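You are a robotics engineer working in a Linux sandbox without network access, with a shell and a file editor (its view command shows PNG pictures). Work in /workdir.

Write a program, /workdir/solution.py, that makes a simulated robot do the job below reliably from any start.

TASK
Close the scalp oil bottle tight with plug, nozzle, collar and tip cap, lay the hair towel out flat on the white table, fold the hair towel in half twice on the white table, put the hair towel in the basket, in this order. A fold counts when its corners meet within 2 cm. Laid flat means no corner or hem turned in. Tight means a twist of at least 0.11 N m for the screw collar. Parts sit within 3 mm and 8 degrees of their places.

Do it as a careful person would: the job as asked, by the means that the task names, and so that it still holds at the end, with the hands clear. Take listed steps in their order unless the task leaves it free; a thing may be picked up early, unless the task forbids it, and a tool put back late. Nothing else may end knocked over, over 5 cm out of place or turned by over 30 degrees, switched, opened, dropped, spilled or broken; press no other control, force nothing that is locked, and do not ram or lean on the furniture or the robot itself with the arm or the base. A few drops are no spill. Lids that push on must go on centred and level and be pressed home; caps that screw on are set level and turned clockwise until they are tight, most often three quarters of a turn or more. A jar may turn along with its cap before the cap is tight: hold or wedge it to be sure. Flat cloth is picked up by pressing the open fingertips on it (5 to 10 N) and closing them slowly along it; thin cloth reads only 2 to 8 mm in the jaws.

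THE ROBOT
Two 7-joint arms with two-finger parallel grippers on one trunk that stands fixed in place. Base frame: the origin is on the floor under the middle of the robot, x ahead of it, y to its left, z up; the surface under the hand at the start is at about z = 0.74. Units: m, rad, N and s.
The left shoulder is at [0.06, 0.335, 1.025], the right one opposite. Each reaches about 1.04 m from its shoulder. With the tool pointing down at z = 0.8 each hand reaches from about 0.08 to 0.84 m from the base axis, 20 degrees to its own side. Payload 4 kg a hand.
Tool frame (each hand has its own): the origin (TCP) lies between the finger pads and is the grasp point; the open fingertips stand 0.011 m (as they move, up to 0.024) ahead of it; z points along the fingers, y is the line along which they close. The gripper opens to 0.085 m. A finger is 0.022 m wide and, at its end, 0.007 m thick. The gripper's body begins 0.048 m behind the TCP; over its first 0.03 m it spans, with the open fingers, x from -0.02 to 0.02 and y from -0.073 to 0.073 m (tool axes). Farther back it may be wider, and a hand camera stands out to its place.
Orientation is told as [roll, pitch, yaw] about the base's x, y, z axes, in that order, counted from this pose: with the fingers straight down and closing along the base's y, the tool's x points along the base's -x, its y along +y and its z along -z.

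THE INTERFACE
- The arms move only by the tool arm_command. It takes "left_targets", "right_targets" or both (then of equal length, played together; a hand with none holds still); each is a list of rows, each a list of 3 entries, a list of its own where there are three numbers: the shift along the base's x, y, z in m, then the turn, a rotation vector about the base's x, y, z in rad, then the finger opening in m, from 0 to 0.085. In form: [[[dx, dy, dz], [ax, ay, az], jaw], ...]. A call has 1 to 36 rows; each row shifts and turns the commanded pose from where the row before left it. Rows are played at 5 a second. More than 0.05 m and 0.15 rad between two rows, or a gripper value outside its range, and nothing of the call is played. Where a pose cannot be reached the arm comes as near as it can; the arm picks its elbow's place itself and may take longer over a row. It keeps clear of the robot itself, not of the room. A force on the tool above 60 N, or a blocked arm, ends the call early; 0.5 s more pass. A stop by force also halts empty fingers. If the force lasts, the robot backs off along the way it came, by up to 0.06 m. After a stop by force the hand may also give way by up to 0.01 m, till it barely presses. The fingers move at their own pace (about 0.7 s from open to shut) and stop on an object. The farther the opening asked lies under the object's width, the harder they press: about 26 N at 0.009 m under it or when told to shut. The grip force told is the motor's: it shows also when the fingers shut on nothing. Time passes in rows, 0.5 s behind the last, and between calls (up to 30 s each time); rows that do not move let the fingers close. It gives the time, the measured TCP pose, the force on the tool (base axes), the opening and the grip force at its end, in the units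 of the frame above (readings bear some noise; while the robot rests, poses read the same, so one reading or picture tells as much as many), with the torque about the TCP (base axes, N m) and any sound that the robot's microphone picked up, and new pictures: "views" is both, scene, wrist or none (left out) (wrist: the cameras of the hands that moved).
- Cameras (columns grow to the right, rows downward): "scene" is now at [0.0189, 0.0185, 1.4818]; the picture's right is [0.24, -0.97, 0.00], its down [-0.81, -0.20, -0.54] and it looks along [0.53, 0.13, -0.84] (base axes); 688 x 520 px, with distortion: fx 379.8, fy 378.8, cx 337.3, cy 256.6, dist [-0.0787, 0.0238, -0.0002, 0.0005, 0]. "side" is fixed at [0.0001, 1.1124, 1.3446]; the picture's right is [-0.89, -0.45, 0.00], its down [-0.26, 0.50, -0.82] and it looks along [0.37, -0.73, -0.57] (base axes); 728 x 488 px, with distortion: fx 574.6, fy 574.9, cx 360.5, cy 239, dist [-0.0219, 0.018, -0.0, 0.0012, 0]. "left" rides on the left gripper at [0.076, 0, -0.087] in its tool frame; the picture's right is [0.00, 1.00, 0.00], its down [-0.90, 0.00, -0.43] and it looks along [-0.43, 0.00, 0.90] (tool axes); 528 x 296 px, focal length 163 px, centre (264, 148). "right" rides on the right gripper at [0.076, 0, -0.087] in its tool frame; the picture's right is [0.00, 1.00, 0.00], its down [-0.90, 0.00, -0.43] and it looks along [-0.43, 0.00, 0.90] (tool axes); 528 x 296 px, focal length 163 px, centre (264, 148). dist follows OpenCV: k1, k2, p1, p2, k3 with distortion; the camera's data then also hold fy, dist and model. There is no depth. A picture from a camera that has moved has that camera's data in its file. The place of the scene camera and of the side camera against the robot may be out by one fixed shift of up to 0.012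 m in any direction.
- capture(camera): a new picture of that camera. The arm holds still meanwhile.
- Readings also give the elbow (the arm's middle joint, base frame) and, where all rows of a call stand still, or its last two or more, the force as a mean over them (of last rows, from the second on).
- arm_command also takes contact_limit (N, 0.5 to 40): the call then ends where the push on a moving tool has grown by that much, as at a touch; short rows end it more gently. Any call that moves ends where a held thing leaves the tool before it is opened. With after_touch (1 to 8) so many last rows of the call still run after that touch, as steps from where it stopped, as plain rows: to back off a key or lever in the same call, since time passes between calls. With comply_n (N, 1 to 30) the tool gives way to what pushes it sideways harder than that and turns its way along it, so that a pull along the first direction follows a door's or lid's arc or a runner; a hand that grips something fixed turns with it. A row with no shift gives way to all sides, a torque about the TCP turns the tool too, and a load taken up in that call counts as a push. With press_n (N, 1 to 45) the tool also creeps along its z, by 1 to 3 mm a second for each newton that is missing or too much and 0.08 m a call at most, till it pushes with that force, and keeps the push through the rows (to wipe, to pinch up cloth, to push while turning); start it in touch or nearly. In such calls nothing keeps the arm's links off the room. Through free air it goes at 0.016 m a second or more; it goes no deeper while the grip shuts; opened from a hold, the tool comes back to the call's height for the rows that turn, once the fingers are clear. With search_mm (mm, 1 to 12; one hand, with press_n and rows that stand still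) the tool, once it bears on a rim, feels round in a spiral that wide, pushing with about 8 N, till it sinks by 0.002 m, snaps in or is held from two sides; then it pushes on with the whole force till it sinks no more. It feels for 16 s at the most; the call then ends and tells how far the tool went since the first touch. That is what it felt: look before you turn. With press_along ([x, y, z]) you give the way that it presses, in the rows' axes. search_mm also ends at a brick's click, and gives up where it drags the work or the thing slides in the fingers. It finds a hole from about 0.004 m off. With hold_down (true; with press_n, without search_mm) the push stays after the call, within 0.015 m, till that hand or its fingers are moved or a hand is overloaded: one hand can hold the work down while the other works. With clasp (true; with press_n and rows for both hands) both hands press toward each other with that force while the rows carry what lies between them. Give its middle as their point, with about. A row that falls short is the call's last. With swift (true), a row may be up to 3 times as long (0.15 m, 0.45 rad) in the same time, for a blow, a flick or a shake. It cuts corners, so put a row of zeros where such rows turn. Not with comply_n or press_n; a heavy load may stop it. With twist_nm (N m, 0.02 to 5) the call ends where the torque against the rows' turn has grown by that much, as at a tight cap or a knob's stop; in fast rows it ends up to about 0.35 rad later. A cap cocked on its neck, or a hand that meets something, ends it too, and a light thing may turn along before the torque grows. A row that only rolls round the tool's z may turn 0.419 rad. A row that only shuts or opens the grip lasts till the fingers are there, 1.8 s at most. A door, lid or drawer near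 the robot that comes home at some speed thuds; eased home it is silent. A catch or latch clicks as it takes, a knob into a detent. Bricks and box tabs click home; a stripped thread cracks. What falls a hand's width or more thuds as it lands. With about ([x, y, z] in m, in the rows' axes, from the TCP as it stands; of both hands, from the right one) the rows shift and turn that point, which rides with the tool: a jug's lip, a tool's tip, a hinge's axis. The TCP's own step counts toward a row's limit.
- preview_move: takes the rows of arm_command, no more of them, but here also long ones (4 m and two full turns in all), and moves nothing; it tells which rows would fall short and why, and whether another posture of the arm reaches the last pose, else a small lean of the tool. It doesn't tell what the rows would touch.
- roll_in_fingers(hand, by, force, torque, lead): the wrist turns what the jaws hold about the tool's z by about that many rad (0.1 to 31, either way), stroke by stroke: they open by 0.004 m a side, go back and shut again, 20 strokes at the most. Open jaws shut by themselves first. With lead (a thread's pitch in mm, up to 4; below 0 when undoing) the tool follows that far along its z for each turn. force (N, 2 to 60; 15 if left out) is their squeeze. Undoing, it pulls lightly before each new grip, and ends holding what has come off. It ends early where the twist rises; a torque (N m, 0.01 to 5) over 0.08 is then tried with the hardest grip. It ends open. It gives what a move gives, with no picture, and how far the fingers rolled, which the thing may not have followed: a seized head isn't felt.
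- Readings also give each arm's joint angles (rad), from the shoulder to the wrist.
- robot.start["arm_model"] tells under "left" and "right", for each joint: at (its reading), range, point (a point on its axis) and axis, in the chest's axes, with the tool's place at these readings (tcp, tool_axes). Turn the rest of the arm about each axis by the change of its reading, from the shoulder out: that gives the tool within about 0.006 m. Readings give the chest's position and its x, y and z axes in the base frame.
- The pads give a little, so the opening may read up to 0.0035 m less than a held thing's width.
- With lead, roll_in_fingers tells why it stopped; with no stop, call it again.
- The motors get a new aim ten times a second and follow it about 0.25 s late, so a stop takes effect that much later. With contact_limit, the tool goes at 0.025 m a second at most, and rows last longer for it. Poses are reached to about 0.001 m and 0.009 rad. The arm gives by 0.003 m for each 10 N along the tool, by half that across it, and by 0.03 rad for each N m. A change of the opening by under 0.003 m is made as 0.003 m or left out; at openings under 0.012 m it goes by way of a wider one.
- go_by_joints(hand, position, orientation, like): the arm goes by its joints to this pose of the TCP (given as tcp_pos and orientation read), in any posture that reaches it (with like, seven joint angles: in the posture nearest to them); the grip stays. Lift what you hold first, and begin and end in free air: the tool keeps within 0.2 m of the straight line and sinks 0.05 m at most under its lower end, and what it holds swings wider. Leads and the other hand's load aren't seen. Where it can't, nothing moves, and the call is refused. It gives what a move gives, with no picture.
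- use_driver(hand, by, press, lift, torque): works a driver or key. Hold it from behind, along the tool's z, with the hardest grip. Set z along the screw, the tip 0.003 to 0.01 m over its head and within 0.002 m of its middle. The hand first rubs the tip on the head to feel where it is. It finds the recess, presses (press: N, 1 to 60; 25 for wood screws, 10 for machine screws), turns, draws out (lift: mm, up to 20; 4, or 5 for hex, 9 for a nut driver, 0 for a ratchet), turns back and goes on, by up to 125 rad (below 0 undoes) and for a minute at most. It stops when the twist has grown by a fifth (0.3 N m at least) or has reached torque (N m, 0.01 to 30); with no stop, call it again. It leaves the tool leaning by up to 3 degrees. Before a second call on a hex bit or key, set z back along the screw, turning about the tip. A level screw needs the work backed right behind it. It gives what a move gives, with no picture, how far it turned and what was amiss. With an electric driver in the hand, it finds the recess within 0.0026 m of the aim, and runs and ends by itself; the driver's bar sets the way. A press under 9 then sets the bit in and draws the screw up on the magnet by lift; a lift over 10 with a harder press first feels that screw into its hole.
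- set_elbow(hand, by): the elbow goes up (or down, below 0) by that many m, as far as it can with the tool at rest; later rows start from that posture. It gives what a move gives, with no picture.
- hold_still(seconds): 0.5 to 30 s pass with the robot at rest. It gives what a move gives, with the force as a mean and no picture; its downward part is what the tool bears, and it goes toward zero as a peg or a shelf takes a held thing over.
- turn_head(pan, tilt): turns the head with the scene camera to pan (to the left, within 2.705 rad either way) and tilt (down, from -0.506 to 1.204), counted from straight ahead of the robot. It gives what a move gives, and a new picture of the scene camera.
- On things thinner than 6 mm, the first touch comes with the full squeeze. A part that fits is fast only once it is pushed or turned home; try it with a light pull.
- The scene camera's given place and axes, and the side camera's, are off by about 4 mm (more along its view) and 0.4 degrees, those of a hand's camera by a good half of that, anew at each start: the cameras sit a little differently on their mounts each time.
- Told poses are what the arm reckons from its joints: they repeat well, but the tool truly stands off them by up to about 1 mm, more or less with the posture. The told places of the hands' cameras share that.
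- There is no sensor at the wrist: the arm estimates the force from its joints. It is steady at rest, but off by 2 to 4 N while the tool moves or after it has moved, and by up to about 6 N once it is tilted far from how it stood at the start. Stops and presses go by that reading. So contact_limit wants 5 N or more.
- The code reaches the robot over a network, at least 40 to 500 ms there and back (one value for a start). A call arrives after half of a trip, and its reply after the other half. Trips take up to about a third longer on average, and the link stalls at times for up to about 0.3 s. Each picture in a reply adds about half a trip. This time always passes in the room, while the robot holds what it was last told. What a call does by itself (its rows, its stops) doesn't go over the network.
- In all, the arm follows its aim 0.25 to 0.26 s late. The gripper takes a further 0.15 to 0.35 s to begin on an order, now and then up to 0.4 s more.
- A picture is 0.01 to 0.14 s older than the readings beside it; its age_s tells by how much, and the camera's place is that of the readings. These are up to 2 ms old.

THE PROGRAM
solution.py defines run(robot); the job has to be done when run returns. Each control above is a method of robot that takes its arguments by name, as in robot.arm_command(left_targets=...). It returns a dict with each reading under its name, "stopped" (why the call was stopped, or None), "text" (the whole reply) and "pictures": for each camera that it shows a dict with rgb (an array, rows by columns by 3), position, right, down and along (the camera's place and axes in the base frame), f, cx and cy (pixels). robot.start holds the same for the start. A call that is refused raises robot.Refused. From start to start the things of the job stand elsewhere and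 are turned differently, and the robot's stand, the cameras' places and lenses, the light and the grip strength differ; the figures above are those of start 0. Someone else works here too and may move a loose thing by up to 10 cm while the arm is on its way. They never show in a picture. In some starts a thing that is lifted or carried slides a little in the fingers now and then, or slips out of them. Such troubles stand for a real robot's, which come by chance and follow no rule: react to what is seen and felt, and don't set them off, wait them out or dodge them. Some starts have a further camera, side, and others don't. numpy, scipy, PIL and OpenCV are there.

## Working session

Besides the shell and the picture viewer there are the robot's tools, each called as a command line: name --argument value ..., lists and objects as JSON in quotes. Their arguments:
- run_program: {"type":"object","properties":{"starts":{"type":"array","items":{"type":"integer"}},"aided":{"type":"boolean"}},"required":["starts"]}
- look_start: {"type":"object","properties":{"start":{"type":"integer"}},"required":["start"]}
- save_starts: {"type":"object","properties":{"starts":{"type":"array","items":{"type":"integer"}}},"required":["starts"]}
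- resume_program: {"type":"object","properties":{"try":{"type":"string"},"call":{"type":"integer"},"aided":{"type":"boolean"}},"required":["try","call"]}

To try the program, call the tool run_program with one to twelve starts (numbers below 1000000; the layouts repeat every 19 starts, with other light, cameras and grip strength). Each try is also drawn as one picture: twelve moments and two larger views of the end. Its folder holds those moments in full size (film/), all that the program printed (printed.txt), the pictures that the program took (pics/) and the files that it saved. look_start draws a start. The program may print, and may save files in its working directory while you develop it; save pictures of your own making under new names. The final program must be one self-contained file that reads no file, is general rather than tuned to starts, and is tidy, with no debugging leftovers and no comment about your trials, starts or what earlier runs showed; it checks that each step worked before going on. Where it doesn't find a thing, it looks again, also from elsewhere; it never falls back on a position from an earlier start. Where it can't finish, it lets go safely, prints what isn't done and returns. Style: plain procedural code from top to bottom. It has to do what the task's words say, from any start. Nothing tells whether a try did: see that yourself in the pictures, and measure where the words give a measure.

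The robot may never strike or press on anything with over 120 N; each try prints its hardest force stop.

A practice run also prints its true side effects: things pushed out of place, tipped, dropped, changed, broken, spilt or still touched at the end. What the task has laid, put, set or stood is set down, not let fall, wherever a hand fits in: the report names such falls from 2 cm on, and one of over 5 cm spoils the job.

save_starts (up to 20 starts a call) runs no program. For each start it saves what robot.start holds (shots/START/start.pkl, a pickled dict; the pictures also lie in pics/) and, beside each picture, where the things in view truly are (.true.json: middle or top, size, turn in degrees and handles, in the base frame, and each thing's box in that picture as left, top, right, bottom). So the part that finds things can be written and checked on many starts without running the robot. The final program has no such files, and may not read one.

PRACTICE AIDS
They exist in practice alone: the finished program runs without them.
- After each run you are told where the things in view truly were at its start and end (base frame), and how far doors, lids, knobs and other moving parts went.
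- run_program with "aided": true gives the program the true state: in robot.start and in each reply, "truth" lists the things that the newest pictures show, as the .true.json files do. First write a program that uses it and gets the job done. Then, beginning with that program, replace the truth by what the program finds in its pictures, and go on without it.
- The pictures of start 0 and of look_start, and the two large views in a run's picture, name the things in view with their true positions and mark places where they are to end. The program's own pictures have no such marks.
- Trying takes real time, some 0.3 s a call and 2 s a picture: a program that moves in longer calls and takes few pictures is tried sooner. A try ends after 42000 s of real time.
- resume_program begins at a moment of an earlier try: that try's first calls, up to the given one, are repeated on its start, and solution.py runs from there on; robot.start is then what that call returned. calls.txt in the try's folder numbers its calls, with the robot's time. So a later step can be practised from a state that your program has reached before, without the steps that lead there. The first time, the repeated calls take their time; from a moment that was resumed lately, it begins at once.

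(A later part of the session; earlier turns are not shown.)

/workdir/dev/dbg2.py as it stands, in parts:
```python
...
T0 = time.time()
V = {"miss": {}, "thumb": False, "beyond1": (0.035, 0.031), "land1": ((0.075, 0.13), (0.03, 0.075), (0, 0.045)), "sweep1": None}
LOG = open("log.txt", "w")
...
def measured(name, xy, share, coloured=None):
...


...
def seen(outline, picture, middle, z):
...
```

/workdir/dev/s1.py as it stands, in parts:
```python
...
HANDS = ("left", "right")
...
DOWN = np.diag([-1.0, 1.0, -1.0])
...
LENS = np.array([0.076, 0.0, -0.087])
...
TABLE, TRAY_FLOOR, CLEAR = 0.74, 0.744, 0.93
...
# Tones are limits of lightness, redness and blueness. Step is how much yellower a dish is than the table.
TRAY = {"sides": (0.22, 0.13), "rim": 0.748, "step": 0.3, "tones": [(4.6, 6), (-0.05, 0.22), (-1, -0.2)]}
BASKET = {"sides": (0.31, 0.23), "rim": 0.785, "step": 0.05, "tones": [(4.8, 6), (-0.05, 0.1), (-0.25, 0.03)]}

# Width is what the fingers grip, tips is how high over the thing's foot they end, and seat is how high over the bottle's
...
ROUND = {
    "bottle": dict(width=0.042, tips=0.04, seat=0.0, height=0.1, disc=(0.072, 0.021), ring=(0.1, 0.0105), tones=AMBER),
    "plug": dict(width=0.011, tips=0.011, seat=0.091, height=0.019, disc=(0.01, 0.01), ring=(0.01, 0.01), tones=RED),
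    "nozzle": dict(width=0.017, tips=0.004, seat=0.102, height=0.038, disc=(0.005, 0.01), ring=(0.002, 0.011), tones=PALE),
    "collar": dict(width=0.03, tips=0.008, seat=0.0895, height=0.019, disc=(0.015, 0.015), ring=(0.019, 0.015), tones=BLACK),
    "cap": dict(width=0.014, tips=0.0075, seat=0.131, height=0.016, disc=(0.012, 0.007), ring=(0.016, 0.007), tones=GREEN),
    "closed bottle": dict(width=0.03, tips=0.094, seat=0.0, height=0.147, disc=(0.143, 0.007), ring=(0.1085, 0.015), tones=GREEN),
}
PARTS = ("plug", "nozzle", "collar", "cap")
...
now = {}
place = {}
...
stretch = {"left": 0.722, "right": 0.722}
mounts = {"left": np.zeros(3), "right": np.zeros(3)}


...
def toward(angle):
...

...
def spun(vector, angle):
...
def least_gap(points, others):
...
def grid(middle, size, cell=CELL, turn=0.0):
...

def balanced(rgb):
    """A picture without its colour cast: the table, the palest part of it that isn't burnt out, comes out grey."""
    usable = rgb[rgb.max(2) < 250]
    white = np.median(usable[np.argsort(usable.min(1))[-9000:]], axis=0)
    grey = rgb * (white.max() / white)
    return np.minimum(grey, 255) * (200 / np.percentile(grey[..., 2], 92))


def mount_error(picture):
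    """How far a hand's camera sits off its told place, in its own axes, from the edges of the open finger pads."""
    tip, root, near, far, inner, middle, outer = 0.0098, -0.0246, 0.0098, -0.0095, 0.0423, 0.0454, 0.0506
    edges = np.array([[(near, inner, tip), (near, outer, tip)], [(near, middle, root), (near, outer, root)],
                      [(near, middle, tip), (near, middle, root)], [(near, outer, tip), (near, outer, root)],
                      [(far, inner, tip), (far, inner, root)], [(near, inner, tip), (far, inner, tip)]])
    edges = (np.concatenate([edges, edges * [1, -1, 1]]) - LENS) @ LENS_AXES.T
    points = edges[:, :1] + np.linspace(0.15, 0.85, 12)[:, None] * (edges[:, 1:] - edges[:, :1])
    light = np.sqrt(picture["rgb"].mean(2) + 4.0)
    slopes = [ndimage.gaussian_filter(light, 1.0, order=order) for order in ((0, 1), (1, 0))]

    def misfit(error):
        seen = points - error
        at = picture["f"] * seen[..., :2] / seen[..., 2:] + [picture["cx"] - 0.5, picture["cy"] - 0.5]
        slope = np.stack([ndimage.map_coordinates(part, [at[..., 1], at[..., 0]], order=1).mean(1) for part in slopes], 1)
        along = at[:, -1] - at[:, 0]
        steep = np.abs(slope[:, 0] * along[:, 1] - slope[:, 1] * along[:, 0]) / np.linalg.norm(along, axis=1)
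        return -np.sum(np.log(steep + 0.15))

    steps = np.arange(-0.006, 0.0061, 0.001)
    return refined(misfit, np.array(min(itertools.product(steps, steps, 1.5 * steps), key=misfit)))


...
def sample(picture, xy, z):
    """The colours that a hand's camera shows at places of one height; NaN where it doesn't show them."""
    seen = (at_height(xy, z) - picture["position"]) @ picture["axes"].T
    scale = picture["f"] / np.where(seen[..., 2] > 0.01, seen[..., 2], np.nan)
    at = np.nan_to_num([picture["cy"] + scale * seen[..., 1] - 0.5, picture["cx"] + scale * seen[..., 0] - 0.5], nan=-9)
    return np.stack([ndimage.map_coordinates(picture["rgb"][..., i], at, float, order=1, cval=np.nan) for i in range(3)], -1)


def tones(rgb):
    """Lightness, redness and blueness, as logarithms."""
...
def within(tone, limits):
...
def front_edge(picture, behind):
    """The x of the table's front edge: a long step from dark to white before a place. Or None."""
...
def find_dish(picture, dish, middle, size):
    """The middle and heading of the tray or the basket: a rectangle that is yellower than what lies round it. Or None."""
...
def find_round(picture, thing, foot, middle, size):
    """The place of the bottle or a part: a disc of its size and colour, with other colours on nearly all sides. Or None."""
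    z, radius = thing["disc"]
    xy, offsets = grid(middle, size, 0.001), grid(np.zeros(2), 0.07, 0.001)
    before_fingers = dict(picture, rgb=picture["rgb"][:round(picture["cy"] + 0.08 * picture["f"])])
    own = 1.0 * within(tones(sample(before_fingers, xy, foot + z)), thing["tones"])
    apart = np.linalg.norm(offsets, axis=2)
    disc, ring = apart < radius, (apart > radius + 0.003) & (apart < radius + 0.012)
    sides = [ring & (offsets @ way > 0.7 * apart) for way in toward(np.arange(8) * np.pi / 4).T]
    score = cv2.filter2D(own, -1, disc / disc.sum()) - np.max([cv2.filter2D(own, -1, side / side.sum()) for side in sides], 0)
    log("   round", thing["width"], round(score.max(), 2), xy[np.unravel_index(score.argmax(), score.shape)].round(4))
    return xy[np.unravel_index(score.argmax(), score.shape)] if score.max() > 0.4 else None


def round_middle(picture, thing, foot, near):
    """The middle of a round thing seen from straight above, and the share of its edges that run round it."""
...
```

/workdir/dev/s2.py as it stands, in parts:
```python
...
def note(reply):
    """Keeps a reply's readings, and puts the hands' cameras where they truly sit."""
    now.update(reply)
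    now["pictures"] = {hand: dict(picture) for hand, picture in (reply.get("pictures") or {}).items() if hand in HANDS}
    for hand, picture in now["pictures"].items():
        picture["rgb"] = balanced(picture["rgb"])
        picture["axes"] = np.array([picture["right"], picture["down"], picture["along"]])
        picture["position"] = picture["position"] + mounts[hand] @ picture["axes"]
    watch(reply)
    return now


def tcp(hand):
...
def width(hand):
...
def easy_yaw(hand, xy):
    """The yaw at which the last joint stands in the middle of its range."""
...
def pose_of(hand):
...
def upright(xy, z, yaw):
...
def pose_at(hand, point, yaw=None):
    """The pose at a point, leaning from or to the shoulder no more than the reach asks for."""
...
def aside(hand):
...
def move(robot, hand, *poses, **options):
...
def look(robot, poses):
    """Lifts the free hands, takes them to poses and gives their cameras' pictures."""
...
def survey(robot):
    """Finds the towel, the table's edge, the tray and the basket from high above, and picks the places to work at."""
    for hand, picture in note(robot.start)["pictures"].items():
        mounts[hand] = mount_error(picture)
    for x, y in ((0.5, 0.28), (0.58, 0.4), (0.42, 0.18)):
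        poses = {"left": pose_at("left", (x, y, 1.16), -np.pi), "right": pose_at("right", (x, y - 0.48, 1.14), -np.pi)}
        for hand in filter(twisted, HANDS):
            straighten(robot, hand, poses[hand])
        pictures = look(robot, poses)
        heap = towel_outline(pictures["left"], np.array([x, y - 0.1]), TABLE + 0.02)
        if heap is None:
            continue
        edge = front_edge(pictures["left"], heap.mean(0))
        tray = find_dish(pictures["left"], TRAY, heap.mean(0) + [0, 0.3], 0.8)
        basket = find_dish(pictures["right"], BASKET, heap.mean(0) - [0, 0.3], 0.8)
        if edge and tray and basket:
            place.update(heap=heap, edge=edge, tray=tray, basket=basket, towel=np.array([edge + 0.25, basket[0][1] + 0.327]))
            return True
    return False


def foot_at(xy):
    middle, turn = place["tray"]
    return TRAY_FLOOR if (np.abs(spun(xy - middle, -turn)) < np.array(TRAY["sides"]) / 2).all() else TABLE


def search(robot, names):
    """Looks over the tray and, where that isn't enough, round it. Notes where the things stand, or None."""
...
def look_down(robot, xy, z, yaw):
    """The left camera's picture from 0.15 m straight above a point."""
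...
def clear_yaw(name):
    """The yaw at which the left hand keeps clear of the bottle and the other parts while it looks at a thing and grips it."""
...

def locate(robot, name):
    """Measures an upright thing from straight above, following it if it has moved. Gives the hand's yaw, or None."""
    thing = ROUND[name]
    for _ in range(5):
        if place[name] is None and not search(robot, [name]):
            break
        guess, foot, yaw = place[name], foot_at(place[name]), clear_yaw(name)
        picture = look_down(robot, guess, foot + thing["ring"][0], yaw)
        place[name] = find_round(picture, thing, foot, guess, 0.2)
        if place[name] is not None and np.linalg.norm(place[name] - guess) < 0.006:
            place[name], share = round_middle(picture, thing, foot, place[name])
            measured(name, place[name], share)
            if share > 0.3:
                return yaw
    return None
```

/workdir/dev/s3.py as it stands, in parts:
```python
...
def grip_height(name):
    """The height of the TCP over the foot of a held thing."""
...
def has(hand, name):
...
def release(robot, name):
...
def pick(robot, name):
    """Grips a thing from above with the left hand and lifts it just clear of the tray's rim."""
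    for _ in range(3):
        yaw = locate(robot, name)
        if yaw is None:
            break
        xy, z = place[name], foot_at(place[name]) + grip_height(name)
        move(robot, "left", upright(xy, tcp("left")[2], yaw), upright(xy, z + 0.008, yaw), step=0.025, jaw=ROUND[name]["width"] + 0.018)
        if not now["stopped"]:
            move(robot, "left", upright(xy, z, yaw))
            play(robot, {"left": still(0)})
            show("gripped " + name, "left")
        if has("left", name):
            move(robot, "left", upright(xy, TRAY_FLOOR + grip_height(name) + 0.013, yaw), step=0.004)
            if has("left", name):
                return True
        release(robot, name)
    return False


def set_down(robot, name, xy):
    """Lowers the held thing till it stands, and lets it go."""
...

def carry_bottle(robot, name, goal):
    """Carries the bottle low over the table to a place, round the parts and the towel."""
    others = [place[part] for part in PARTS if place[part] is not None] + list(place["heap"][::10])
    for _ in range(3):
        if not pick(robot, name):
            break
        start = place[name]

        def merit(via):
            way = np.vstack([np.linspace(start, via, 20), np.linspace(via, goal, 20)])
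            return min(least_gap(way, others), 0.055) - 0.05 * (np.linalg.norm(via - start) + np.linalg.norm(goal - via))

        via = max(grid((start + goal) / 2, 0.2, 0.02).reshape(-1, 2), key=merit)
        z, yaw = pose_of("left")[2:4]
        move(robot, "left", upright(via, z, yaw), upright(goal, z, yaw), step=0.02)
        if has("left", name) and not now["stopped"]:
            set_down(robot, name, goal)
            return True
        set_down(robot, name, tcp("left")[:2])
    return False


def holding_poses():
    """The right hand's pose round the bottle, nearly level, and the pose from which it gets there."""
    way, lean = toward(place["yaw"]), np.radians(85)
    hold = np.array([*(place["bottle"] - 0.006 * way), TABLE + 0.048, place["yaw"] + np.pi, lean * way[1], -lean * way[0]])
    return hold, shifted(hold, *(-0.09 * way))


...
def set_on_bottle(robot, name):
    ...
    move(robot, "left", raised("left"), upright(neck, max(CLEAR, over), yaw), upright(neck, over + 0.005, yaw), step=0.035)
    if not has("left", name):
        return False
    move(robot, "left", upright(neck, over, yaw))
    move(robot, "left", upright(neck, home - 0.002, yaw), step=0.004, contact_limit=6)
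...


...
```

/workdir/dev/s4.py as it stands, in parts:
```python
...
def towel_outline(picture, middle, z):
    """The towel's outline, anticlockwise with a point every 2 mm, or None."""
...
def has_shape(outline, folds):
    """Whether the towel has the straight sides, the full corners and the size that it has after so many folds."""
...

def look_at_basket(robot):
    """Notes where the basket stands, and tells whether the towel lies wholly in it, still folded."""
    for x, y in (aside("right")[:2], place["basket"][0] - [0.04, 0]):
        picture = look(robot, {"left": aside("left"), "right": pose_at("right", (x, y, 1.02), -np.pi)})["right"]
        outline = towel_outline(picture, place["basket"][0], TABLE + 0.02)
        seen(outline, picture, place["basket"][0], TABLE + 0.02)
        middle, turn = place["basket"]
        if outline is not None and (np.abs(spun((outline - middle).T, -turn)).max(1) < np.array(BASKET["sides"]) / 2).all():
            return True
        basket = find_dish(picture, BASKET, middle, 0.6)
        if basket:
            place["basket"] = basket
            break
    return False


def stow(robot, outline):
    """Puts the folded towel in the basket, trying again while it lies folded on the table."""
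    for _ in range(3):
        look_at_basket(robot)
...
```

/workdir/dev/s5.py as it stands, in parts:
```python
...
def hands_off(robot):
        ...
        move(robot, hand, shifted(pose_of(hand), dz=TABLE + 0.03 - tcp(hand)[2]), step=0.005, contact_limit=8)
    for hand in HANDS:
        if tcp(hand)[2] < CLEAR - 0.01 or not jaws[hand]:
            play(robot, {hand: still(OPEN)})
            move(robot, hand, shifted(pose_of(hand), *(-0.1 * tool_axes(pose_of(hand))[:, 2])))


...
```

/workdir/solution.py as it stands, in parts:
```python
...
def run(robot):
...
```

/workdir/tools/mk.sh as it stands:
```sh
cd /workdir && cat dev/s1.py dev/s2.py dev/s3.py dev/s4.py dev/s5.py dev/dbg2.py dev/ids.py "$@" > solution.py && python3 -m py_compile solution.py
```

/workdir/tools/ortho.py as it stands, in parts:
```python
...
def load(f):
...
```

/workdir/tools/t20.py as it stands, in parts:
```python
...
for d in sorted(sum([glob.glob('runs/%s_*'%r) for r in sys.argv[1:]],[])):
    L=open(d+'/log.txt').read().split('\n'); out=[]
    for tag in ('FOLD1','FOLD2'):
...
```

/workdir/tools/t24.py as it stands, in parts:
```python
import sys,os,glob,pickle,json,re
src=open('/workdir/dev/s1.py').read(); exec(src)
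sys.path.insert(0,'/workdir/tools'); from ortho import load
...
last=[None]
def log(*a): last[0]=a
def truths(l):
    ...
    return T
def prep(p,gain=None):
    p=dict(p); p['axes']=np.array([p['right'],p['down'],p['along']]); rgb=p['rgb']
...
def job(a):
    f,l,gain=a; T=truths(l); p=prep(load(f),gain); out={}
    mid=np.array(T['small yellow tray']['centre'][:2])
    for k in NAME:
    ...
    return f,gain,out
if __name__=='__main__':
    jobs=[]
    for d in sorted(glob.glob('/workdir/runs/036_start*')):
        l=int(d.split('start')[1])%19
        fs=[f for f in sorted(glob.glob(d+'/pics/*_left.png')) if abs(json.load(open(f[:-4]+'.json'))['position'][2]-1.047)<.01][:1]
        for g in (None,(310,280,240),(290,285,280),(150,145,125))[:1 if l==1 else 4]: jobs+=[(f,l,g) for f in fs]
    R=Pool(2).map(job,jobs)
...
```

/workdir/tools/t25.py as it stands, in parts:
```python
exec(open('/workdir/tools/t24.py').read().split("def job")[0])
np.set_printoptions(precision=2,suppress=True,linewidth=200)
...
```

```bash
cd /workdir; cat > tools/t27.py <<'EOF'
import glob,cv2,numpy as np,sys
np.set_printoptions(precision=2,suppress=True,linewidth=200)
def est(rgb):
    pale=rgb.min(2); level=np.percentile(pale,92)
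    u=rgb[(pale>.7*level)&(rgb.max(2)<250)]
    c=np.median(u/u[:,1:2],axis=0)
    return np.array([len(u),c[0],c[2],np.percentile(rgb[...,2],92)/c[2]])
for d in sorted(glob.glob('runs/036_*')+glob.glob('runs/035_*')):
    o=[]
    for h in ('left','right'):
        E=np.array([est(cv2.imread(f)[...,::-1]) for f in sorted(glob.glob(d+'/pics/*_%s.png'%h))[:8]])
        o.append('%s d%s L%s'%(E[0,1:],(E[0,1:3]-np.median(E[1:,1:3],0)),(np.percentile(E[1:,3],[0,50,100])/E[0,3])))
    print(d[5:],*o)
A=np.array([est(cv2.imread(f)[...,::-1]) for f in glob.glob('shots/*/pics/000_left.png')+glob.glob('shots/*/pics/000_right.png')])
print(np.percentile(A,[0,2,50,98,100],axis=0))
EOF
python3 tools/t27.py
```

```text
035_start0 [  1.03   0.93 213.08] d[ 0. -0.] L[1.01 1.05 1.17] [  1.03   0.93 227.95] d[-0.01  0.03] L[0.77 0.9  0.96]
035_start1 [  1.1    0.88 200.99] d[0. 0.] L[0.83 0.98 1.05] [  1.07   0.89 179.85] d[-0.    0.01] L[0.92 1.01 1.11]
035_start10 [  1.04   0.91 217.58] d[0. 0.] L[0.97 1.05 1.14] [  0.99   0.93 205.6 ] d[-0.01  0.04] L[0.96 1.   1.07]
035_start14 [  1.07   0.87 285.48] d[-0. -0.] L[0.89 0.94 1.03] [  1.     0.94 224.19] d[-0.01  0.04] L[0.89 1.   1.08]
035_start15 [  1.06   0.89 156.97] d[0. 0.] L[1.03 1.12 1.15] [  1.11   0.88 201.49] d[-0.01  0.02] L[0.87 0.97 1.17]
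035_start17 [  1.06   0.87 240.24] d[ 0.01 -0.01] L[0.86 0.9  0.98] [  1.08   0.87 260.59] d[-0.  0.] L[0.76 0.85 0.92]
035_start2 [  1.09   0.88 221.71] d[0. 0.] L[0.92 1.04 1.09] [  1.06   0.9  211.87] d[-0.    0.01] L[0.82 0.96 1.03]
035_start3 [  0.98   0.96 216.8 ] d[ 0. -0.] L[0.98 1.05 1.12] [  1.     0.92 245.6 ] d[-0.01  0.02] L[0.89 1.04 1.08]
035_start4 [  1.01   0.94 185.54] d[-0. -0.] L[0.87 0.95 1.04] [  1.     0.93 199.84] d[-0.01  0.01] L[0.86 0.97 1.01]
035_start5 [  1.06   0.89 170.88] d[-0. -0.] L[0.93 1.01 1.03] [  1.08   0.87 193.45] d[-0.01  0.02] L[0.92 0.98 1.05]
035_start6 [  1.02   0.93 217.13] d[0.   0.01] L[0.95 1.03 1.16] [  1.15   0.86 247.73] d[-0.    0.01] L[0.82 0.96 1.03]
035_start7 [  1.05   0.9  264.05] d[0. 0.] L[1.02 1.05 1.07] [  1.06   0.87 232.03] d[-0.    0.01] L[0.82 0.88 0.93]
036_start19 [  1.01   0.92 226.13] d[-0.  0.] L[0.84 1.   1.05] [  1.1    0.86 198.98] d[ 0.01 -0.01] L[1.09 1.09 1.09]
036_start20 [  1.09   0.87 253.74] d[-0.   -0.01] L[0.95 1.02 1.07] [  1.13   0.85 178.16] d[ 0. -0.] L[1.06 1.06 1.06]
036_start21 [  1.02   0.93 215.38] d[ 0. -0.] L[0.9  1.05 1.18] [  0.97   0.94 240.26] d[0. 0.] L[1.12 1.12 1.12]
036_start22 [  1.09   0.86 219.52] d[-0.  0.] L[0.97 1.01 1.12] [  1.08   0.87 247.67] d[ 0.01 -0.01] L[0.85 0.85 0.85]
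036_start23 [  1.     0.92 236.26] d[-0.  0.] L[0.88 0.96 1.1 ] [  1.03   0.91 242.67] d[-0.    0.01] L[1.08 1.08 1.08]
036_start24 [  1.05   0.92 217.75] d[ 0. -0.] L[0.85 0.89 1.05] [  1.05   0.94 224.9 ] d[0. 0.] L[1.02 1.02 1.02]
036_start25 [  1.03   0.92 169.61] d[ 0. -0.] L[0.95 0.99 1.11] [  1.05   0.89 139.83] d[0. 0.] L[1.06 1.06 1.06]
036_start26 [  1.03   0.93 210.4 ] d[ 0. -0.] L[0.94 0.97 1.03] [  1.06   0.92 189.49] d[ 0.   -0.01] L[0.97 0.97 0.97]
036_start29 [  1.04   0.89 213.62] d[ 0.01 -0.  ] L[0.86 0.91 0.97] [  1.03   0.89 207.87] d[ 0.01 -0.01] L[0.96 0.96 0.96]
036_start33 [  1.05   0.92 170.34] d[ 0. -0.] L[0.89 1.08 1.11] [  1.04   0.9  207.84] d[ 0. -0.] L[1.07 1.07 1.07]
036_start34 [  1.03   0.89 174.63] d[ 0. -0.] L[1.01 1.04 1.12] [  1.08   0.86 184.32] d[0. 0.] L[0.98 0.98 0.98]
036_start36 [  1.01   0.95 263.22] d[ 0.   -0.01] L[0.83 0.83 0.9 ] [  1.05   0.94 236.8 ] d[ 0. -0.] L[1.03 1.03 1.03]
[[ 2709.       0.95     0.84   143.58]
 [10521.82     0.99     0.85   164.86]
 [53349.5      1.06     0.9    212.  ]
 [77222.8      1.12     0.96   270.18]
 [83931.       1.18     0.98   285.48]]
```

```bash
cd /workdir; python3 - <<'EOF'
p='dev/s1.py'; s=open(p).read()
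old=s[s.index('def balanced(rgb):'):s.index('def mount_error')]
new='''def table_colour(rgb):
    """The colour in which a camera shows the white table, the palest part of its picture, even if most of it is burnt out."""
    pale = rgb.min(2)
    usable = rgb[(pale > 0.7 * np.percentile(pale, 92)) & (rgb.max(2) < 253)]
    return np.median(usable / usable[:, 2:], axis=0) * np.percentile(rgb[..., 2], 92)


'''
s=s.replace(old,new)
s=s.replace('''mounts = {"left": np.zeros(3), "right": np.zeros(3)}
''','''mounts = {}
whites = {}
''')
open(p,'w').write(s)
p='dev/s2.py'; s=open(p).read()
s=s.replace('''    """Keeps a reply's readings, and puts the hands' cameras where they truly sit."""''','''    """Keeps a reply's readings, takes the colour cast off its pictures and puts their cameras where they truly sit."""''')
s=s.replace('''        picture["rgb"] = balanced(picture["rgb"])
''','''        picture["rgb"] = 200 * np.minimum(picture["rgb"] / whites[hand], 255 / whites[hand].max())
''')
s=s.replace('''    for hand, picture in note(robot.start)["pictures"].items():
        mounts[hand] = mount_error(picture)
''','''    for hand in HANDS:
        picture = robot.start["pictures"][hand]
        whites[hand], mounts[hand] = table_colour(picture["rgb"]), mount_error(picture)
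    note(robot.start)
''')
open(p,'w').write(s)
p='tools/t24.py'; s=open(p).read()
old=s[s.index('def prep'):s.index('def job')]
s=s.replace(old,'''def prep(f,gain=None):
    p=load(f); rgb=p['rgb']; first=load(os.path.dirname(f)+'/000_'+f.split('_')[-1])['rgb']
    if gain is not None:
        g=np.array(gain)/table_colour(first); rgb,first=[np.clip(a*g,0,255).astype(np.uint8) for a in (rgb,first)]
    w=table_colour(first); p['rgb']=200*np.minimum(rgb/w,255/w.max()); return p
''').replace("prep(load(f),gain)","prep(f,gain)").replace("(310,280,240)","(305,280,245)").replace("(290,285,280)","(290,280,265)")
open(p,'w').write(s)
EOF
time python3 tools/t24.py
```

```text
None bottle [0.65, 0.66, 0.66, 0.69] plug [0.74, 0.74, 0.74, 0.75] nozzle [1.0, 1.0, 1.0, 1.0] collar [0.96, 0.97, 0.97, 0.97] cap [0.59, 0.61, 0.67, 0.67]
(305, 280, 245) bottle [0.57, 0.58, 0.59, 0.61] plug [0.74, 0.74, 0.75, 0.76] nozzle [1.0, 1.0, 1.0, 1.0] collar [0.96, 0.97, 0.97, 0.98] cap [0.61, 0.63, 0.68, 0.69]
(290, 280, 265) bottle [0.58, 0.62, 0.62, 0.65] plug [0.73, 0.75, 0.75, 0.75] nozzle [0.99, 1.0, 1.0, 1.0] collar [0.95, 0.96, 0.96, 0.97] cap [0.61, 0.64, 0.69, 0.69]
(150, 145, 125) bottle [0.66, 0.66, 0.67, 0.69] plug [0.72, 0.74, 0.75, 0.76] nozzle [1.0, 1.0, 1.0, 1.0] collar [0.96, 0.96, 0.97, 0.98] cap [0.59, 0.61, 0.67, 0.67]
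bottle score min/med 0.57 0.73 036_start23/pics/003_left.png (305, 280, 245) err max 0.0045 false max/med 0.1 0.06 036_start22/pics/003_left.png (150, 145, 125) [0.005 0.025]
plug score min/med 0.72 0.82 036_start29/pics/005_left.png (150, 145, 125) err max 0.0045 false max/med 0.0 0.0 036_start19/pics/003_left.png None None
nozzle score min/med 0.99 1.0 036_start36/pics/003_left.png (290, 280, 265) err max 0.0041 false max/med 0.78 0.43 036_start24/pics/003_left.png None [0.034 0.098]
collar score min/med 0.95 0.98 036_start21/pics/003_left.png (290, 280, 265) err max 0.0051 false max/med 0.78 0.38 036_start36/pics/003_left.png (305, 280, 245) [0.055 0.004]
cap score min/med 0.59 0.78 036_start22/pics/003_left.png None err max 0.005 false max/med 0.0 0.0 036_start19/pics/003_left.png None None
real	0m28.261s
user	0m51.881s
sys	0m0.847s
```

```bash
cd /workdir; python3 - <<'EOF'
p='dev/s1.py'; s=open(p).read()
s=s.replace('''    own = 1.0 * within(tones(sample(before_fingers, xy, foot + z)), thing["tones"])
    apart = np.linalg.norm(offsets, axis=2)
''','''    tone = tones(sample(before_fingers, xy, foot + z))
    own, apart = 1.0 * within(tone, thing["tones"]), np.linalg.norm(offsets, axis=2)
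''')
s=s.replace('''    score = cv2.filter2D(own, -1, disc / disc.sum()) - np.max([cv2.filter2D(own, -1, side / side.sum()) for side in sides], 0)
''','''    like_it = np.max([cv2.filter2D(own + np.isnan(tone[..., 0]), -1, side / side.sum()) for side in sides], 0)
    score = cv2.filter2D(own, -1, disc / disc.sum()) - like_it
''').replace("with other colours on nearly all sides","with other colours on all sides")
open(p,'w').write(s)
EOF
python3 tools/t24.py | tail -5
cat > tools/t28.py <<'EOF'
exec(open('/workdir/tools/t24.py').read().split("def job")[0])
exec(open('/workdir/dev/s4.py').read())
np.set_printoptions(precision=3,suppress=True,linewidth=200)
def job(d):
    l=int(d.split('start')[1])%19; T=truths(l); out=[]
    L=sorted(glob.glob(d+'/pics/*_left.png')); R=sorted(glob.glob(d+'/pics/*_right.png'))
    fl=[f for f in L if abs(load(f)['position'][2]-1.247)<.01][-1]; fr=[f for f in R if abs(load(f)['position'][2]-1.227)<.01][-1]
    for g in (None,(305,280,245))[:1 if l==1 else 2]:
        p=prep(fl,g); heap=towel_outline(p,np.array([.5,.18]),TABLE+.02); e=front_edge(p,heap.mean(0))
        t=find_dish(p,TRAY,heap.mean(0)+[0,.3],.8); ts=last[0][3]; b=find_dish(prep(fr,g),BASKET,heap.mean(0)-[0,.3],.8); bs=last[0][3]
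        out.append('edge %.3f tray %s %s basket %s %s'%((e or 0)-T['white table']['top'][0]+.36,ts,t and t[0]-T['small yellow tray']['centre'][:2],bs,b and b[0]-T['basket']['centre'][:2]))
    # look-downs
    sc=[]
    M=[(m.group(1),np.array(m.group(2).split(),float)) for m in re.finditer(r'measured (.*?) [\d.]+ \[(.*?)\]',open(d+'/log.txt').read())]
    for name,xy in M:
        k=name.replace('top ',''); th=ROUND[k]; 
        for foot in ([TABLE+th['seat']] if 'top' in name else [TRAY_FLOOR,TABLE]):
            F=[f for f in L if np.linalg.norm(load(f)['position']-[*xy,foot+th['ring'][0]+.15])<.009]
            if not F: continue
            v=[]
            for g in (None,(305,280,245),(150,145,125)):
                p=prep(F[-1 if 'top' in name else 0],g); z,r=th['disc']
                if 'top' in name: v.append(within(tones(sample(p,xy+.8*r*toward(np.arange(24)*np.pi/12).T,foot+z)),th['tones']).mean())
                else: find_round(p,th,foot,xy,.2); v.append(last[0][2]*(1 if np.linalg.norm(last[0][3]-xy)<.006 else -1))
            if min(v)<.6: sc.append('%s%s'%(name,np.round(v,2)))
            break
    return d[-7:],out,sc
if __name__=='__main__':
    for r in Pool(2).map(job,sorted(glob.glob('/workdir/runs/036_start*'))): print(r[0],*r[1],'\n    ',*r[2])
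EOF
time python3 tools/t28.py
```

```text
bottle score min/med 0.57 0.73 036_start23/pics/003_left.png (305, 280, 245) err max 0.0045 false max/med 0.1 0.06 036_start22/pics/003_left.png (150, 145, 125) [-0.007  0.019]
plug score min/med 0.72 0.82 036_start29/pics/005_left.png (150, 145, 125) err max 0.0045 false max/med 0.0 0.0 036_start19/pics/003_left.png None None
nozzle score min/med 0.99 1.0 036_start36/pics/003_left.png (290, 280, 265) err max 0.0041 false max/med 0.78 0.43 036_start24/pics/003_left.png None [0.034 0.098]
collar score min/med 0.95 0.98 036_start21/pics/003_left.png (290, 280, 265) err max 0.0051 false max/med 0.78 0.38 036_start36/pics/003_left.png (305, 280, 245) [0.055 0.004]
cap score min/med 0.59 0.78 036_start22/pics/003_left.png None err max 0.0045 false max/med 0.0 0.0 036_start19/pics/003_left.png None None
start19 edge 0.000 tray 0.73 [-0.002  0.003] basket 0.89 [ 0.006 -0.002] edge 0.000 tray 0.74 [-0.002  0.003] basket 0.83 [ 0.006 -0.002] 
     top bottle[0.21 0.21 0.21] top plug[0. 0. 0.] top nozzle[0.08 0.08 0.08] top cap[0.62 0.58 0.62] closed bottle[-0. -0. -0.]
start20 edge 0.005 tray 0.73 [0.006 0.   ] basket 0.66 [-0.005  0.   ] 
    
start21 edge 0.001 tray 0.7 [-0.003 -0.006] basket 0.81 [ 0.01  -0.002] edge 0.001 tray 0.7 [-0.003 -0.008] basket 0.69 [ 0.009 -0.002] 
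     top bottle[0.08 0.   0.12] top plug[0. 0. 0.] top nozzle[0.12 0.12 0.12] top collar[0.46 0.46 0.46] top cap[0.46 0.46 0.46] closed bottle[-0. -0. -0.]
start22 edge 0.003 tray 0.73 [0.001 0.001] basket 0.74 [ 0.003 -0.007] edge 0.001 tray 0.72 [0. 0.] basket 0.74 [ 0.002 -0.007] 
     top bottle[0.29 0.25 0.29] top plug[0. 0. 0.] top nozzle[0.46 0.46 0.46] top cap[0.54 0.54 0.54] closed bottle[-0. -0. -0.]
start23 edge 0.003 tray 0.71 [0.001 0.004] basket 0.8 [-0.     0.001] edge 0.004 tray 0.72 [0.001 0.004] basket 0.75 [-0.    -0.003] 
     top plug[0. 0. 0.] top nozzle[0.12 0.12 0.12] closed bottle[-0. -0. -0.]
start24 edge -0.003 tray 0.71 [-0.    -0.001] basket 0.7 [0.002 0.005] edge -0.004 tray 0.71 [-0.    -0.001] basket 0.5 [-0.064 -0.338] 
     top bottle[0. 0. 0.] top plug[0. 0. 0.] top nozzle[0. 0. 0.] closed bottle[-0. -0. -0.]
start25 edge -0.001 tray 0.72 [-0.002 -0.006] basket 0.73 [-0.    -0.001] edge -0.002 tray 0.7 [-0.001 -0.006] basket 0.62 [ 0.002 -0.004] 
     top bottle[0. 0. 0.] top plug[0. 0. 0.] top nozzle[0.04 0.04 0.04] top cap[0.62 0.58 0.62] closed bottle[-0. -0. -0.]
start26 edge 0.006 tray 0.71 [ 0.005 -0.005] basket 0.78 [ 0.008 -0.003] edge 0.006 tray 0.72 [ 0.005 -0.005] basket 0.84 [0.008 0.001] 
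     top bottle[0.25 0.25 0.29] top plug[0. 0. 0.] top nozzle[0.21 0.21 0.21] top cap[0.58 0.58 0.58] closed bottle[-0. -0. -0.]
start29 edge -0.001 tray 0.7 [-0.003  0.002] basket 0.82 [0.003 0.002] edge -0.001 tray 0.7 [-0.004  0.002] basket 0.71 [0.003 0.002] 
     top plug[0. 0. 0.]
start33 edge 0.002 tray 0.75 [-0.001 -0.005] basket 0.63 [-0.004 -0.002] edge 0.001 tray 0.75 [-0.002 -0.005] basket 0.49 [-0.    -0.002] 
     top bottle[0.38 0.29 0.38] top plug[0. 0. 0.] top nozzle[0.25 0.25 0.25] cap[-0.87 -0.87 -0.87] top cap[0.5 0.5 0.5] closed bottle[-0. -0. -0.]
start34 edge 0.001 tray 0.72 [-0.001 -0.003] basket 0.78 [ 0.001 -0.007] edge 0.001 tray 0.71 [-0. -0.] basket 0.69 [ 0.001 -0.011] 
     top bottle[0.29 0.21 0.33] top plug[0. 0. 0.] top nozzle[0. 0. 0.] closed bottle[-0. -0. -0.]
start36 edge 0.002 tray 0.73 [ 0.002 -0.001] basket 0.62 [-0.004 -0.002] edge 0.002 tray 0.73 [ 0.002 -0.001] basket 0.53 [ 0.    -0.002] 
     top bottle[0.33 0.38 0.38] top plug[0. 0. 0.] top nozzle[0.08 0.08 0.08] top collar[0.5 0.5 0.5] top cap[0.46 0.46 0.46] closed bottle[-0. -0. -0.]
real	0m41.592s
user	1m15.474s
sys	0m0.459s
```

```bash
cd /workdir; cat > tools/t29.py <<'EOF'
exec(open('/workdir/tools/t24.py').read().split("def job")[0])
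ims=[]
for f,g in (('runs/036_start24/pics/001_right.png',None),('runs/036_start24/pics/001_right.png',(305,280,245)),('runs/036_start36/pics/001_right.png',(305,280,245)),('shots/122/pics/000_right.png',None),('runs/035_start17/pics/001_right.png',None),('runs/035_start6/pics/001_right.png',None)):
    ims.append(prep(f,g)['rgb'].astype(np.uint8)[...,::-1])
cv2.imwrite('v/a.png',np.vstack([np.hstack(ims[:3]),np.hstack(ims[3:])]))
EOF
python3 tools/t29.py
```

```text
(no output)
```

View /workdir/v/a.png

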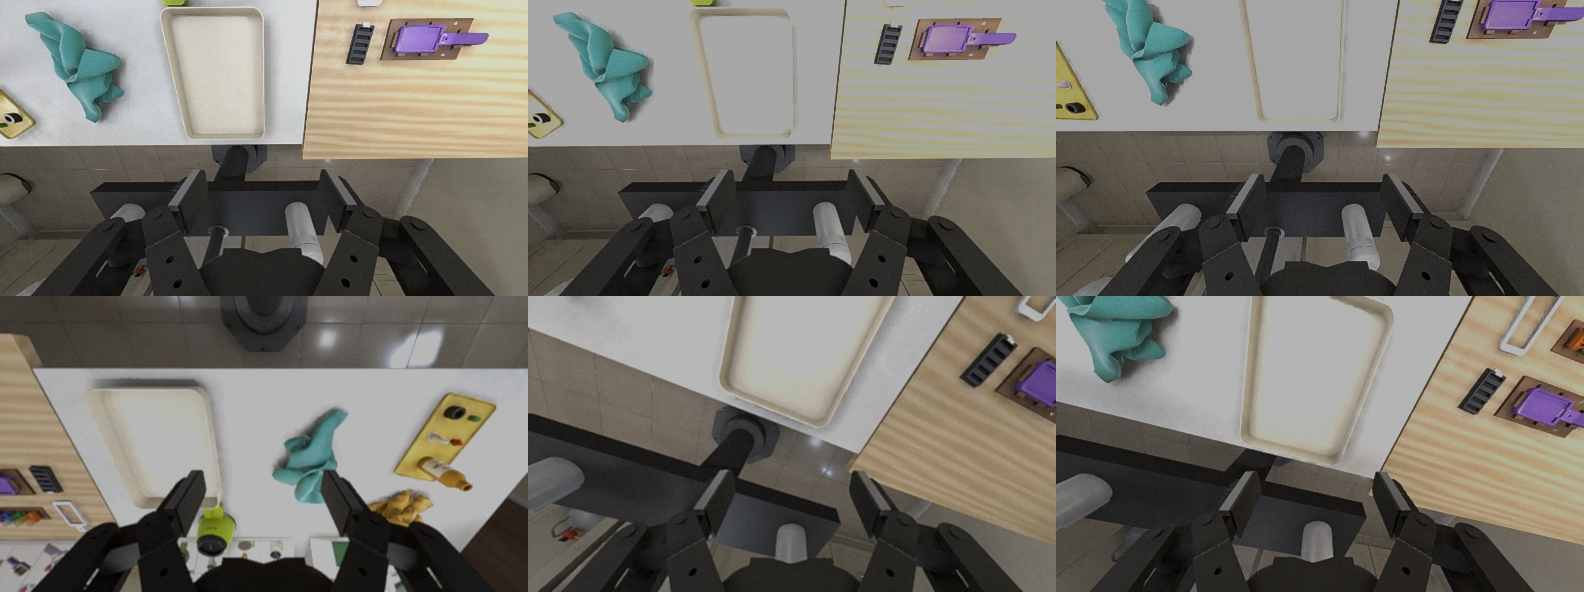

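```bash
cd /workdir; python3 - <<'EOF'
p='dev/s1.py'; s=open(p).read()
s=s.replace('"plug": dict(width=0.011, tips=0.011,','"plug": dict(width=0.011, tips=0.012,').replace('width=0.03, tips=0.094,','width=0.03, tips=0.0875,')
open(p,'w').write(s)
p='dev/s2.py'; s=open(p).read()
s=s.replace('heap.mean(0) - [0, 0.3], 0.8)','heap.mean(0) - [0, 0.33], 0.64)')
s=s.replace('''def foot_at(xy):
    middle, turn = place["tray"]
    return TRAY_FLOOR if (np.abs(spun(xy - middle, -turn)) < np.array(TRAY["sides"]) / 2).all() else TABLE
''','''def outside(name, xy):
    """How far a place lies outside the rim of the tray or the basket; below 0 inside it."""
    middle, turn = place[name]
    return (np.abs(spun(xy - middle, -turn)) - np.array(DISHES[name]["sides"]) / 2).max()


def foot_at(xy):
    return TRAY_FLOOR if outside("tray", xy) < 0 else TABLE
''')
s=s.replace('find_dish(pictures["left"], TRAY,','find_dish(pictures["left"], DISHES["tray"],').replace('find_dish(pictures["right"], BASKET,','find_dish(pictures["right"], DISHES["basket"],')
old=s[s.index('def locate('):]
s=s.replace(old,'''def locate(robot, name):
    """Measures an upright thing from straight above, and searches anew if it has moved. Gives the hand's yaw, or None."""
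    thing = ROUND[name]
    for _ in range(6):
        if place[name] is None and not search(robot, [name]):
            break
        guess, foot, yaw = place[name], foot_at(place[name]), clear_yaw(name)
        picture = look_down(robot, guess, foot + thing["ring"][0], yaw)
        place[name] = find_round(picture, thing, foot, guess, 0.12)
        if place[name] is not None and np.linalg.norm(place[name] - guess) < 0.007:
            place[name], share = round_middle(picture, thing, foot, place[name])
            measured(name, place[name], share)
            if share > 0.3:
                return yaw
            place[name] = None
    return None
''')
open(p,'w').write(s)
p='dev/s1.py'; s=open(p).read()
s=s.replace('''TRAY = {"sides": (0.22, 0.13), "rim": 0.748, "step": 0.3, "tones": [(4.6, 6), (-0.05, 0.22), (-1, -0.2)]}
BASKET = {"sides": (0.31, 0.23), "rim": 0.785, "step": 0.05, "tones": [(4.8, 6), (-0.05, 0.1), (-0.25, 0.03)]}
''','''DISHES = {
    "tray": dict(sides=(0.22, 0.13), rim=0.748, step=0.3, tones=[(4.6, 6), (-0.05, 0.22), (-1, -0.2)]),
    "basket": dict(sides=(0.31, 0.23), rim=0.785, step=0.05, tones=[(4.8, 6), (-0.05, 0.1), (-0.25, 0.03)]),
}
''')
open(p,'w').write(s)
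p='dev/s3.py'; s=open(p).read()
s=s.replace('''    """Grips a thing from above with the left hand and lifts it just clear of the tray's rim."""''','''    """Grips a thing from above with the left hand and lifts it a little."""''')
s=s.replace('''upright(xy, TRAY_FLOOR + grip_height(name) + 0.013, yaw), step=0.004)''','''upright(xy, z + 0.006, yaw), step=0.003)''')
old=s[s.index('def carry_bottle('):s.index('def holding_poses')]
s=s.replace(old,'''def carry_bottle(robot, name, goal):
    """Carries the bottle to a place, round the parts and the towel, just over the table and with a step over the tray's rim."""
    others = [place[part] for part in PARTS if place[part] is not None] + list(place["heap"][::10])
    for _ in range(4):
        if not pick(robot, name):
            break
        start, yaw = place[name], pose_of("left")[3]

        def way(via):
            return np.vstack([np.linspace(a, b, 2 + int(np.linalg.norm(b - a) / 0.014))[1:] for a, b in ((start, via), (via, goal))])

        via = max(grid((start + goal) / 2, 0.2, 0.02).reshape(-1, 2), key=lambda via: min(least_gap(way(via), others), 0.055) - 0.0007 * len(way(via)))
        feet = [np.interp(abs(outside("tray", xy)), [0.033, 0.048], [TABLE + 0.018, foot_at(xy) + 0.006]) for xy in way(via)]
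        move(robot, "left", *[upright(xy, foot + grip_height(name), yaw) for xy, foot in zip(way(via), feet)])
        peek(robot, "carried", name)
        if has("left", name) and not now["stopped"]:
            set_down(robot, name, goal)
            return True
        release(robot, name)
        place[name] = tcp("left")[:2]
    return False


''')
s=s.replace('''    if not has("left", name):
        return False
    move(robot, "left", upright(neck, over, yaw))''','''    peek(robot, "brought", name)
    if not has("left", name):
        return False
    move(robot, "left", upright(neck, over, yaw))''')
open(p,'w').write(s)
p='dev/s4.py'; s=open(p).read()
old=s[s.index('def look_at_basket('):s.index('def stow(')]
s=s.replace(old,'''def look_at_basket(robot):
    """Notes where the basket stands, and tells whether the towel lies in it, still folded."""
    for shift in (0.04, -0.04):
        middle = place["basket"][0]
        picture = look(robot, {"left": aside("left"), "right": pose_at("right", (middle[0] + shift, middle[1], 1.08), -np.pi)})["right"]
        outline = towel_outline(picture, middle, TABLE + 0.02)
        seen(outline, picture, middle, TABLE + 0.02)
        log("   in basket?", outline is not None and (max(outside("basket", xy) for xy in outline), has_shape(outline, 2)))
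        if outline is not None and max(outside("basket", xy) for xy in outline) < 0.01:
            return True
        basket = find_dish(picture, DISHES["basket"], middle, 0.6)
        if basket:
            place["basket"] = basket
            break
    return False


''')
open(p,'w').write(s)
p='dev/dbg2.py'; s=open(p).read()
s+='''def peek(robot, tag, name):
    key = {"bottle": "scalp oil bottle", "closed bottle": "scalp oil bottle", "cap": "tip cap"}.get(name, name)
    t = next((t for t in robot.capture(camera="left").get("truth") or [] if key in t["name"]), None) if V["peek"] else None
    log("peek", tag, name, now["clock"], width("left"), t and ((t["centre"] - tcp("left") + [0, 0, grip_height(name) - ROUND[name]["height"] / 2 if "bottle" not in name else grip_height(name) - .05]) * 1000).round(1), t and t["tilt"])


'''
s=s.replace('V = {"miss": {},','V = {"peek": True, "miss": {},')
open(p,'w').write(s)
EOF
cat > dev/rf.py <<'EOF'


_job = do_job


def do_job(robot):
    k = int(robot.start["pictures"]["left"]["rgb"].sum()) % 4
    V["land1"] = ((0.075, 0.13), (0.03, 0.075), (0, 0.045)) if k % 2 == 0 else ((0.075, 0.135), (0.03, 0.09), (0, 0.062))
    V["sweep1"] = None if k < 2 else np.array([-0.045, 0])
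    log("START", k, V["land1"][-1], V["sweep1"])
    return _job(robot)
EOF
sh tools/mk.sh dev/rf.py; python3 tools/undef.py solution.py; grep -n "TRAY\b\|BASKET\b" solution.py
cat > tools/mock2.py <<'EOF'
# dry run with recorded pictures: catches plain errors in the towel code
import sys,os,glob,pickle,json
os.makedirs('/tmp/mock',exist_ok=True); os.chdir('/tmp/mock')
exec(open('/workdir/solution.py').read())
sys.path.insert(0,'/workdir/tools'); from ortho import load
class Mock:
    class Refused(Exception): pass
    def __init__(s,d,start):
        s.start=pickle.load(open(f'/workdir/shots/{start}/start.pkl','rb'))
        s.r={k:v for k,v in s.start.items() if k!='pictures'}
        s.pics={h:[load(f) for f in sorted(glob.glob(d+'/pics/*_%s.png'%h))] for h in HANDS}; s.at={h:0 for h in HANDS}
    def arm_command(s,views=None,**k):
        for h in HANDS:
            rows=k.get(h+'_targets')
            if not rows: continue
            p=np.array(s.r[h+'_tcp_pos'],float); R=Rotation.from_euler('xyz',s.r[h+'_orientation'])
            j=list(s.r[h+'_joint angles']); y0=pose_of(h)[3]-easy_yaw(h,p)
            for d,a,jaw in rows:
                json.dumps([d,a,jaw]); assert np.linalg.norm(d)<=.05 and np.linalg.norm(a)<=.15,(d,a)
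                e=easy_yaw(h,p); p=p+d; R=Rotation.from_rotvec(a)*R; y0+=a[2]-(easy_yaw(h,p)-e)
            if abs(y0)>2.7: print("wrist",h,round(y0,2),s.r["clock"],p.round(2))
            j[6]=y0*(-1 if h=='left' else 1); j[1]=.4; j[2]=0
            s.r.update({h+'_tcp_pos':p.tolist(),h+'_orientation':R.as_euler('xyz').tolist(),h+'_width':max(jaw,.008),h+'_joint angles':j})
        s.r['clock']=round(s.r['clock']+.2*len(next(v for kk,v in k.items() if kk.endswith('targets')))+.8,1); s.r['stopped']=None; s.r['text']=''
        out=dict(s.r)
        if views=='wrist':
            out['pictures']={}
            for h in HANDS:
                if h+'_targets' not in k: continue
                ax=Rotation.from_euler('xyz',s.r[h+'_orientation']).as_matrix()@DOWN; c=s.r[h+'_tcp_pos']+ax@LENS
                cand=range(s.at[h],min(s.at[h]+4,len(s.pics[h]))); 
                i=min(cand,key=lambda i:np.linalg.norm(s.pics[h][i]['position']-c)+.004*(i-s.at[h]),default=len(s.pics[h])-1)
                if np.linalg.norm(s.pics[h][i]['position']-c)<.05: s.at[h]=i+1
                out['pictures'][h]=s.pics[h][i]
        return out
    def set_elbow(s,**k): return dict(s.r)
    def go_by_joints(s,**k): raise s.Refused('mock')
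start=int(sys.argv[2]); m=Mock(f'/workdir/runs/{sys.argv[1]}_start{start}',start%19)
T={t['name']:t for f in glob.glob(f'/workdir/shots/{start%19}/pics/*.true.json') for t in json.load(open(f))['things']}
def survey(robot):
    for hand in HANDS:
        picture = robot.start["pictures"][hand]
        whites[hand], mounts[hand] = table_colour(picture["rgb"]), mount_error(picture)
    note(robot.start); b=np.array(T['basket']['centre'][:2]); place.update(edge=b[0]-.19,basket=(b,0.),towel=b+[.06,.327]); return True
close_bottle=lambda r:True
run(m); print(m.r['clock'])
EOF
python3 tools/mock2.py 035 0; grep -v "^carry\|^pinched\|^SHORT" /tmp/mock/log.txt | cut -c1-170 | head -70
```

```text
shadow seen in misfit
shadow seen in sample
shadow param count in still
shadow count in play
shadow seen in hold_bottle
shadow count in tips_of
shadow corners in has_shape
unused {'start_id', 'run', 'known'}
longest 411 lines 1253
The job is done.
199.8
START 0 (0, 0.045) None
BOTTLE 0.0
   look 1 5.4 None None top None
   quad [[390, -57], [718, 137], [783, 298], [297, 76]] tips [([0.42, -0.041], 2.16), ([0.783, 0.265], 1.03), ([0.317, 0.019], 1.69)] hems [(1.0, 0.194)]
shape? 0 [0.381 0.174 0.534 0.163] 0.0417
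ACTION diagonal
   look 2 33.0 None None top None
   quad [[330, -12], [773, 294], [506, 256], [463, 235]] tips [([0.326, -0.032], 0.81), ([0.784, 0.286], 0.81), ([0.57, 0.29], 1.85), ([0.35, 0.227], 1.67)] hems [(-1.6, 
shape? 0 [0.538 0.27  0.047 0.281] 0.0956
ACTION hem 0.0 False 0.083 0.031
   gaps [-6.  14.   3.5 -2. ] [354.  238.9]
   look 3 65.2 None None top None
   quad [[377, -13], [773, -46], [796, 232], [350, 244]] tips [([0.358, -0.042], 0.69), ([0.779, 0.226], 1.9), ([0.35, 0.227], 1.69)] hems [(-1.6, 0.045), (0.0, 0.074)]
shape? 0 [0.398 0.279 0.447 0.259] 0.0375
ACTION hem -1.6 True 0.045 0.019
elbow [0.2512, 0.3389, 1.4001]
   gaps [ 8.   4.5 -0.5  0.5] [784.  233.3]
   gaps [nan nan nan nan] [349.6 227. ]
elbow [0.2512, 0.3389, 1.4001]
   look 4 100.4 None None top None
   quad [[344, -12], [795, -13], [797, 280], [343, 283]] tips [([0.344, -0.008], 1.65), ([0.791, -0.008], 1.72), ([0.794, 0.279], 1.7), ([0.343, 0.281], 1.62)] hems [(1.6
shape? 0 [0.451 0.293 0.455 0.296] 0.0061
FLAT 100.4
   gaps [-2.5  3.5  0.   0. ] [345.1 286.9]
   gaps [ 2.  -4.5  0.   0. ] [341.8  -7.6]
   carried 126.2 None None top None
   gaps [ 9.5  3.  -3.   1. ] [358.5 284.5]
   gaps [14.5 -5.  -0.5 -0.5] [351. -11.]
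AIM [0.3877 0.1488] -0.029
   look 5 136.6 None None top None
   quad [[353, -7], [572, -19], [583, 281], [358, 293]] tips [([0.357, -0.01], 1.56), ([0.566, -0.025], 1.46), ([0.581, 0.28], 1.65), ([0.358, 0.289], 1.65)] hems []
FOLD1 136.6
shape? 1 [0.219 0.3   0.226 0.3  ] 0.0086
   gaps [-3.5 -7.5  0.   0. ] [564.6 -14.8]
   gaps [1.5 2.  0.  0. ] [351.4  -7.9]
   carried 153.2 None None top None
   gaps [ 9.5  5.   1.5 -1.5] [586.7 281.5]
   gaps [ 9.  -1.5 -1.   1.5] [357.6 291.1]
AIM [0.4609 0.2285] 0.01
   look 6 166.0 None None top None
   quad [[353, 131], [580, 138], [579, 292], [342, 287]] tips [([0.353, 0.135], 1.66), ([0.58, 0.146], 1.74), ([0.579, 0.281], 1.83), ([0.342, 0.284], 1.6)] hems []
FOLD2 166.0
shape? 2 [0.227 0.154 0.237 0.157] 0.0091
   look 7 168.8 None None top None
   quad [[383, -270], [605, -267], [602, -114], [377, -117]] tips [([0.387, -0.27], 1.68), ([0.604, -0.26], 1.75), ([0.601, -0.12], 1.7), ([0.378, -0.123], 1.67)] hems []
shape? 2 [0.222 0.153 0.225 0.153] 0.006
   in basket? (np.float64(-0.031000178442137497), np.True_)
   gaps [1.  1.5 0.5 0. ] [340.1 288.5]
   look 8 199.8 None None top None
   quad [[383, -270], [605, -267], [602, -114], [377, -117]] tips [([0.387, -0.27], 1.68), ([0.604, -0.26], 1.75), ([0.601, -0.12], 1.7), ([0.378, -0.123], 1.67)] hems []
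shape? 2 [0.222 0.153 0.225 0.153] 0.006
   in basket? (np.float64(-0.031000178442137497), np.True_)
```

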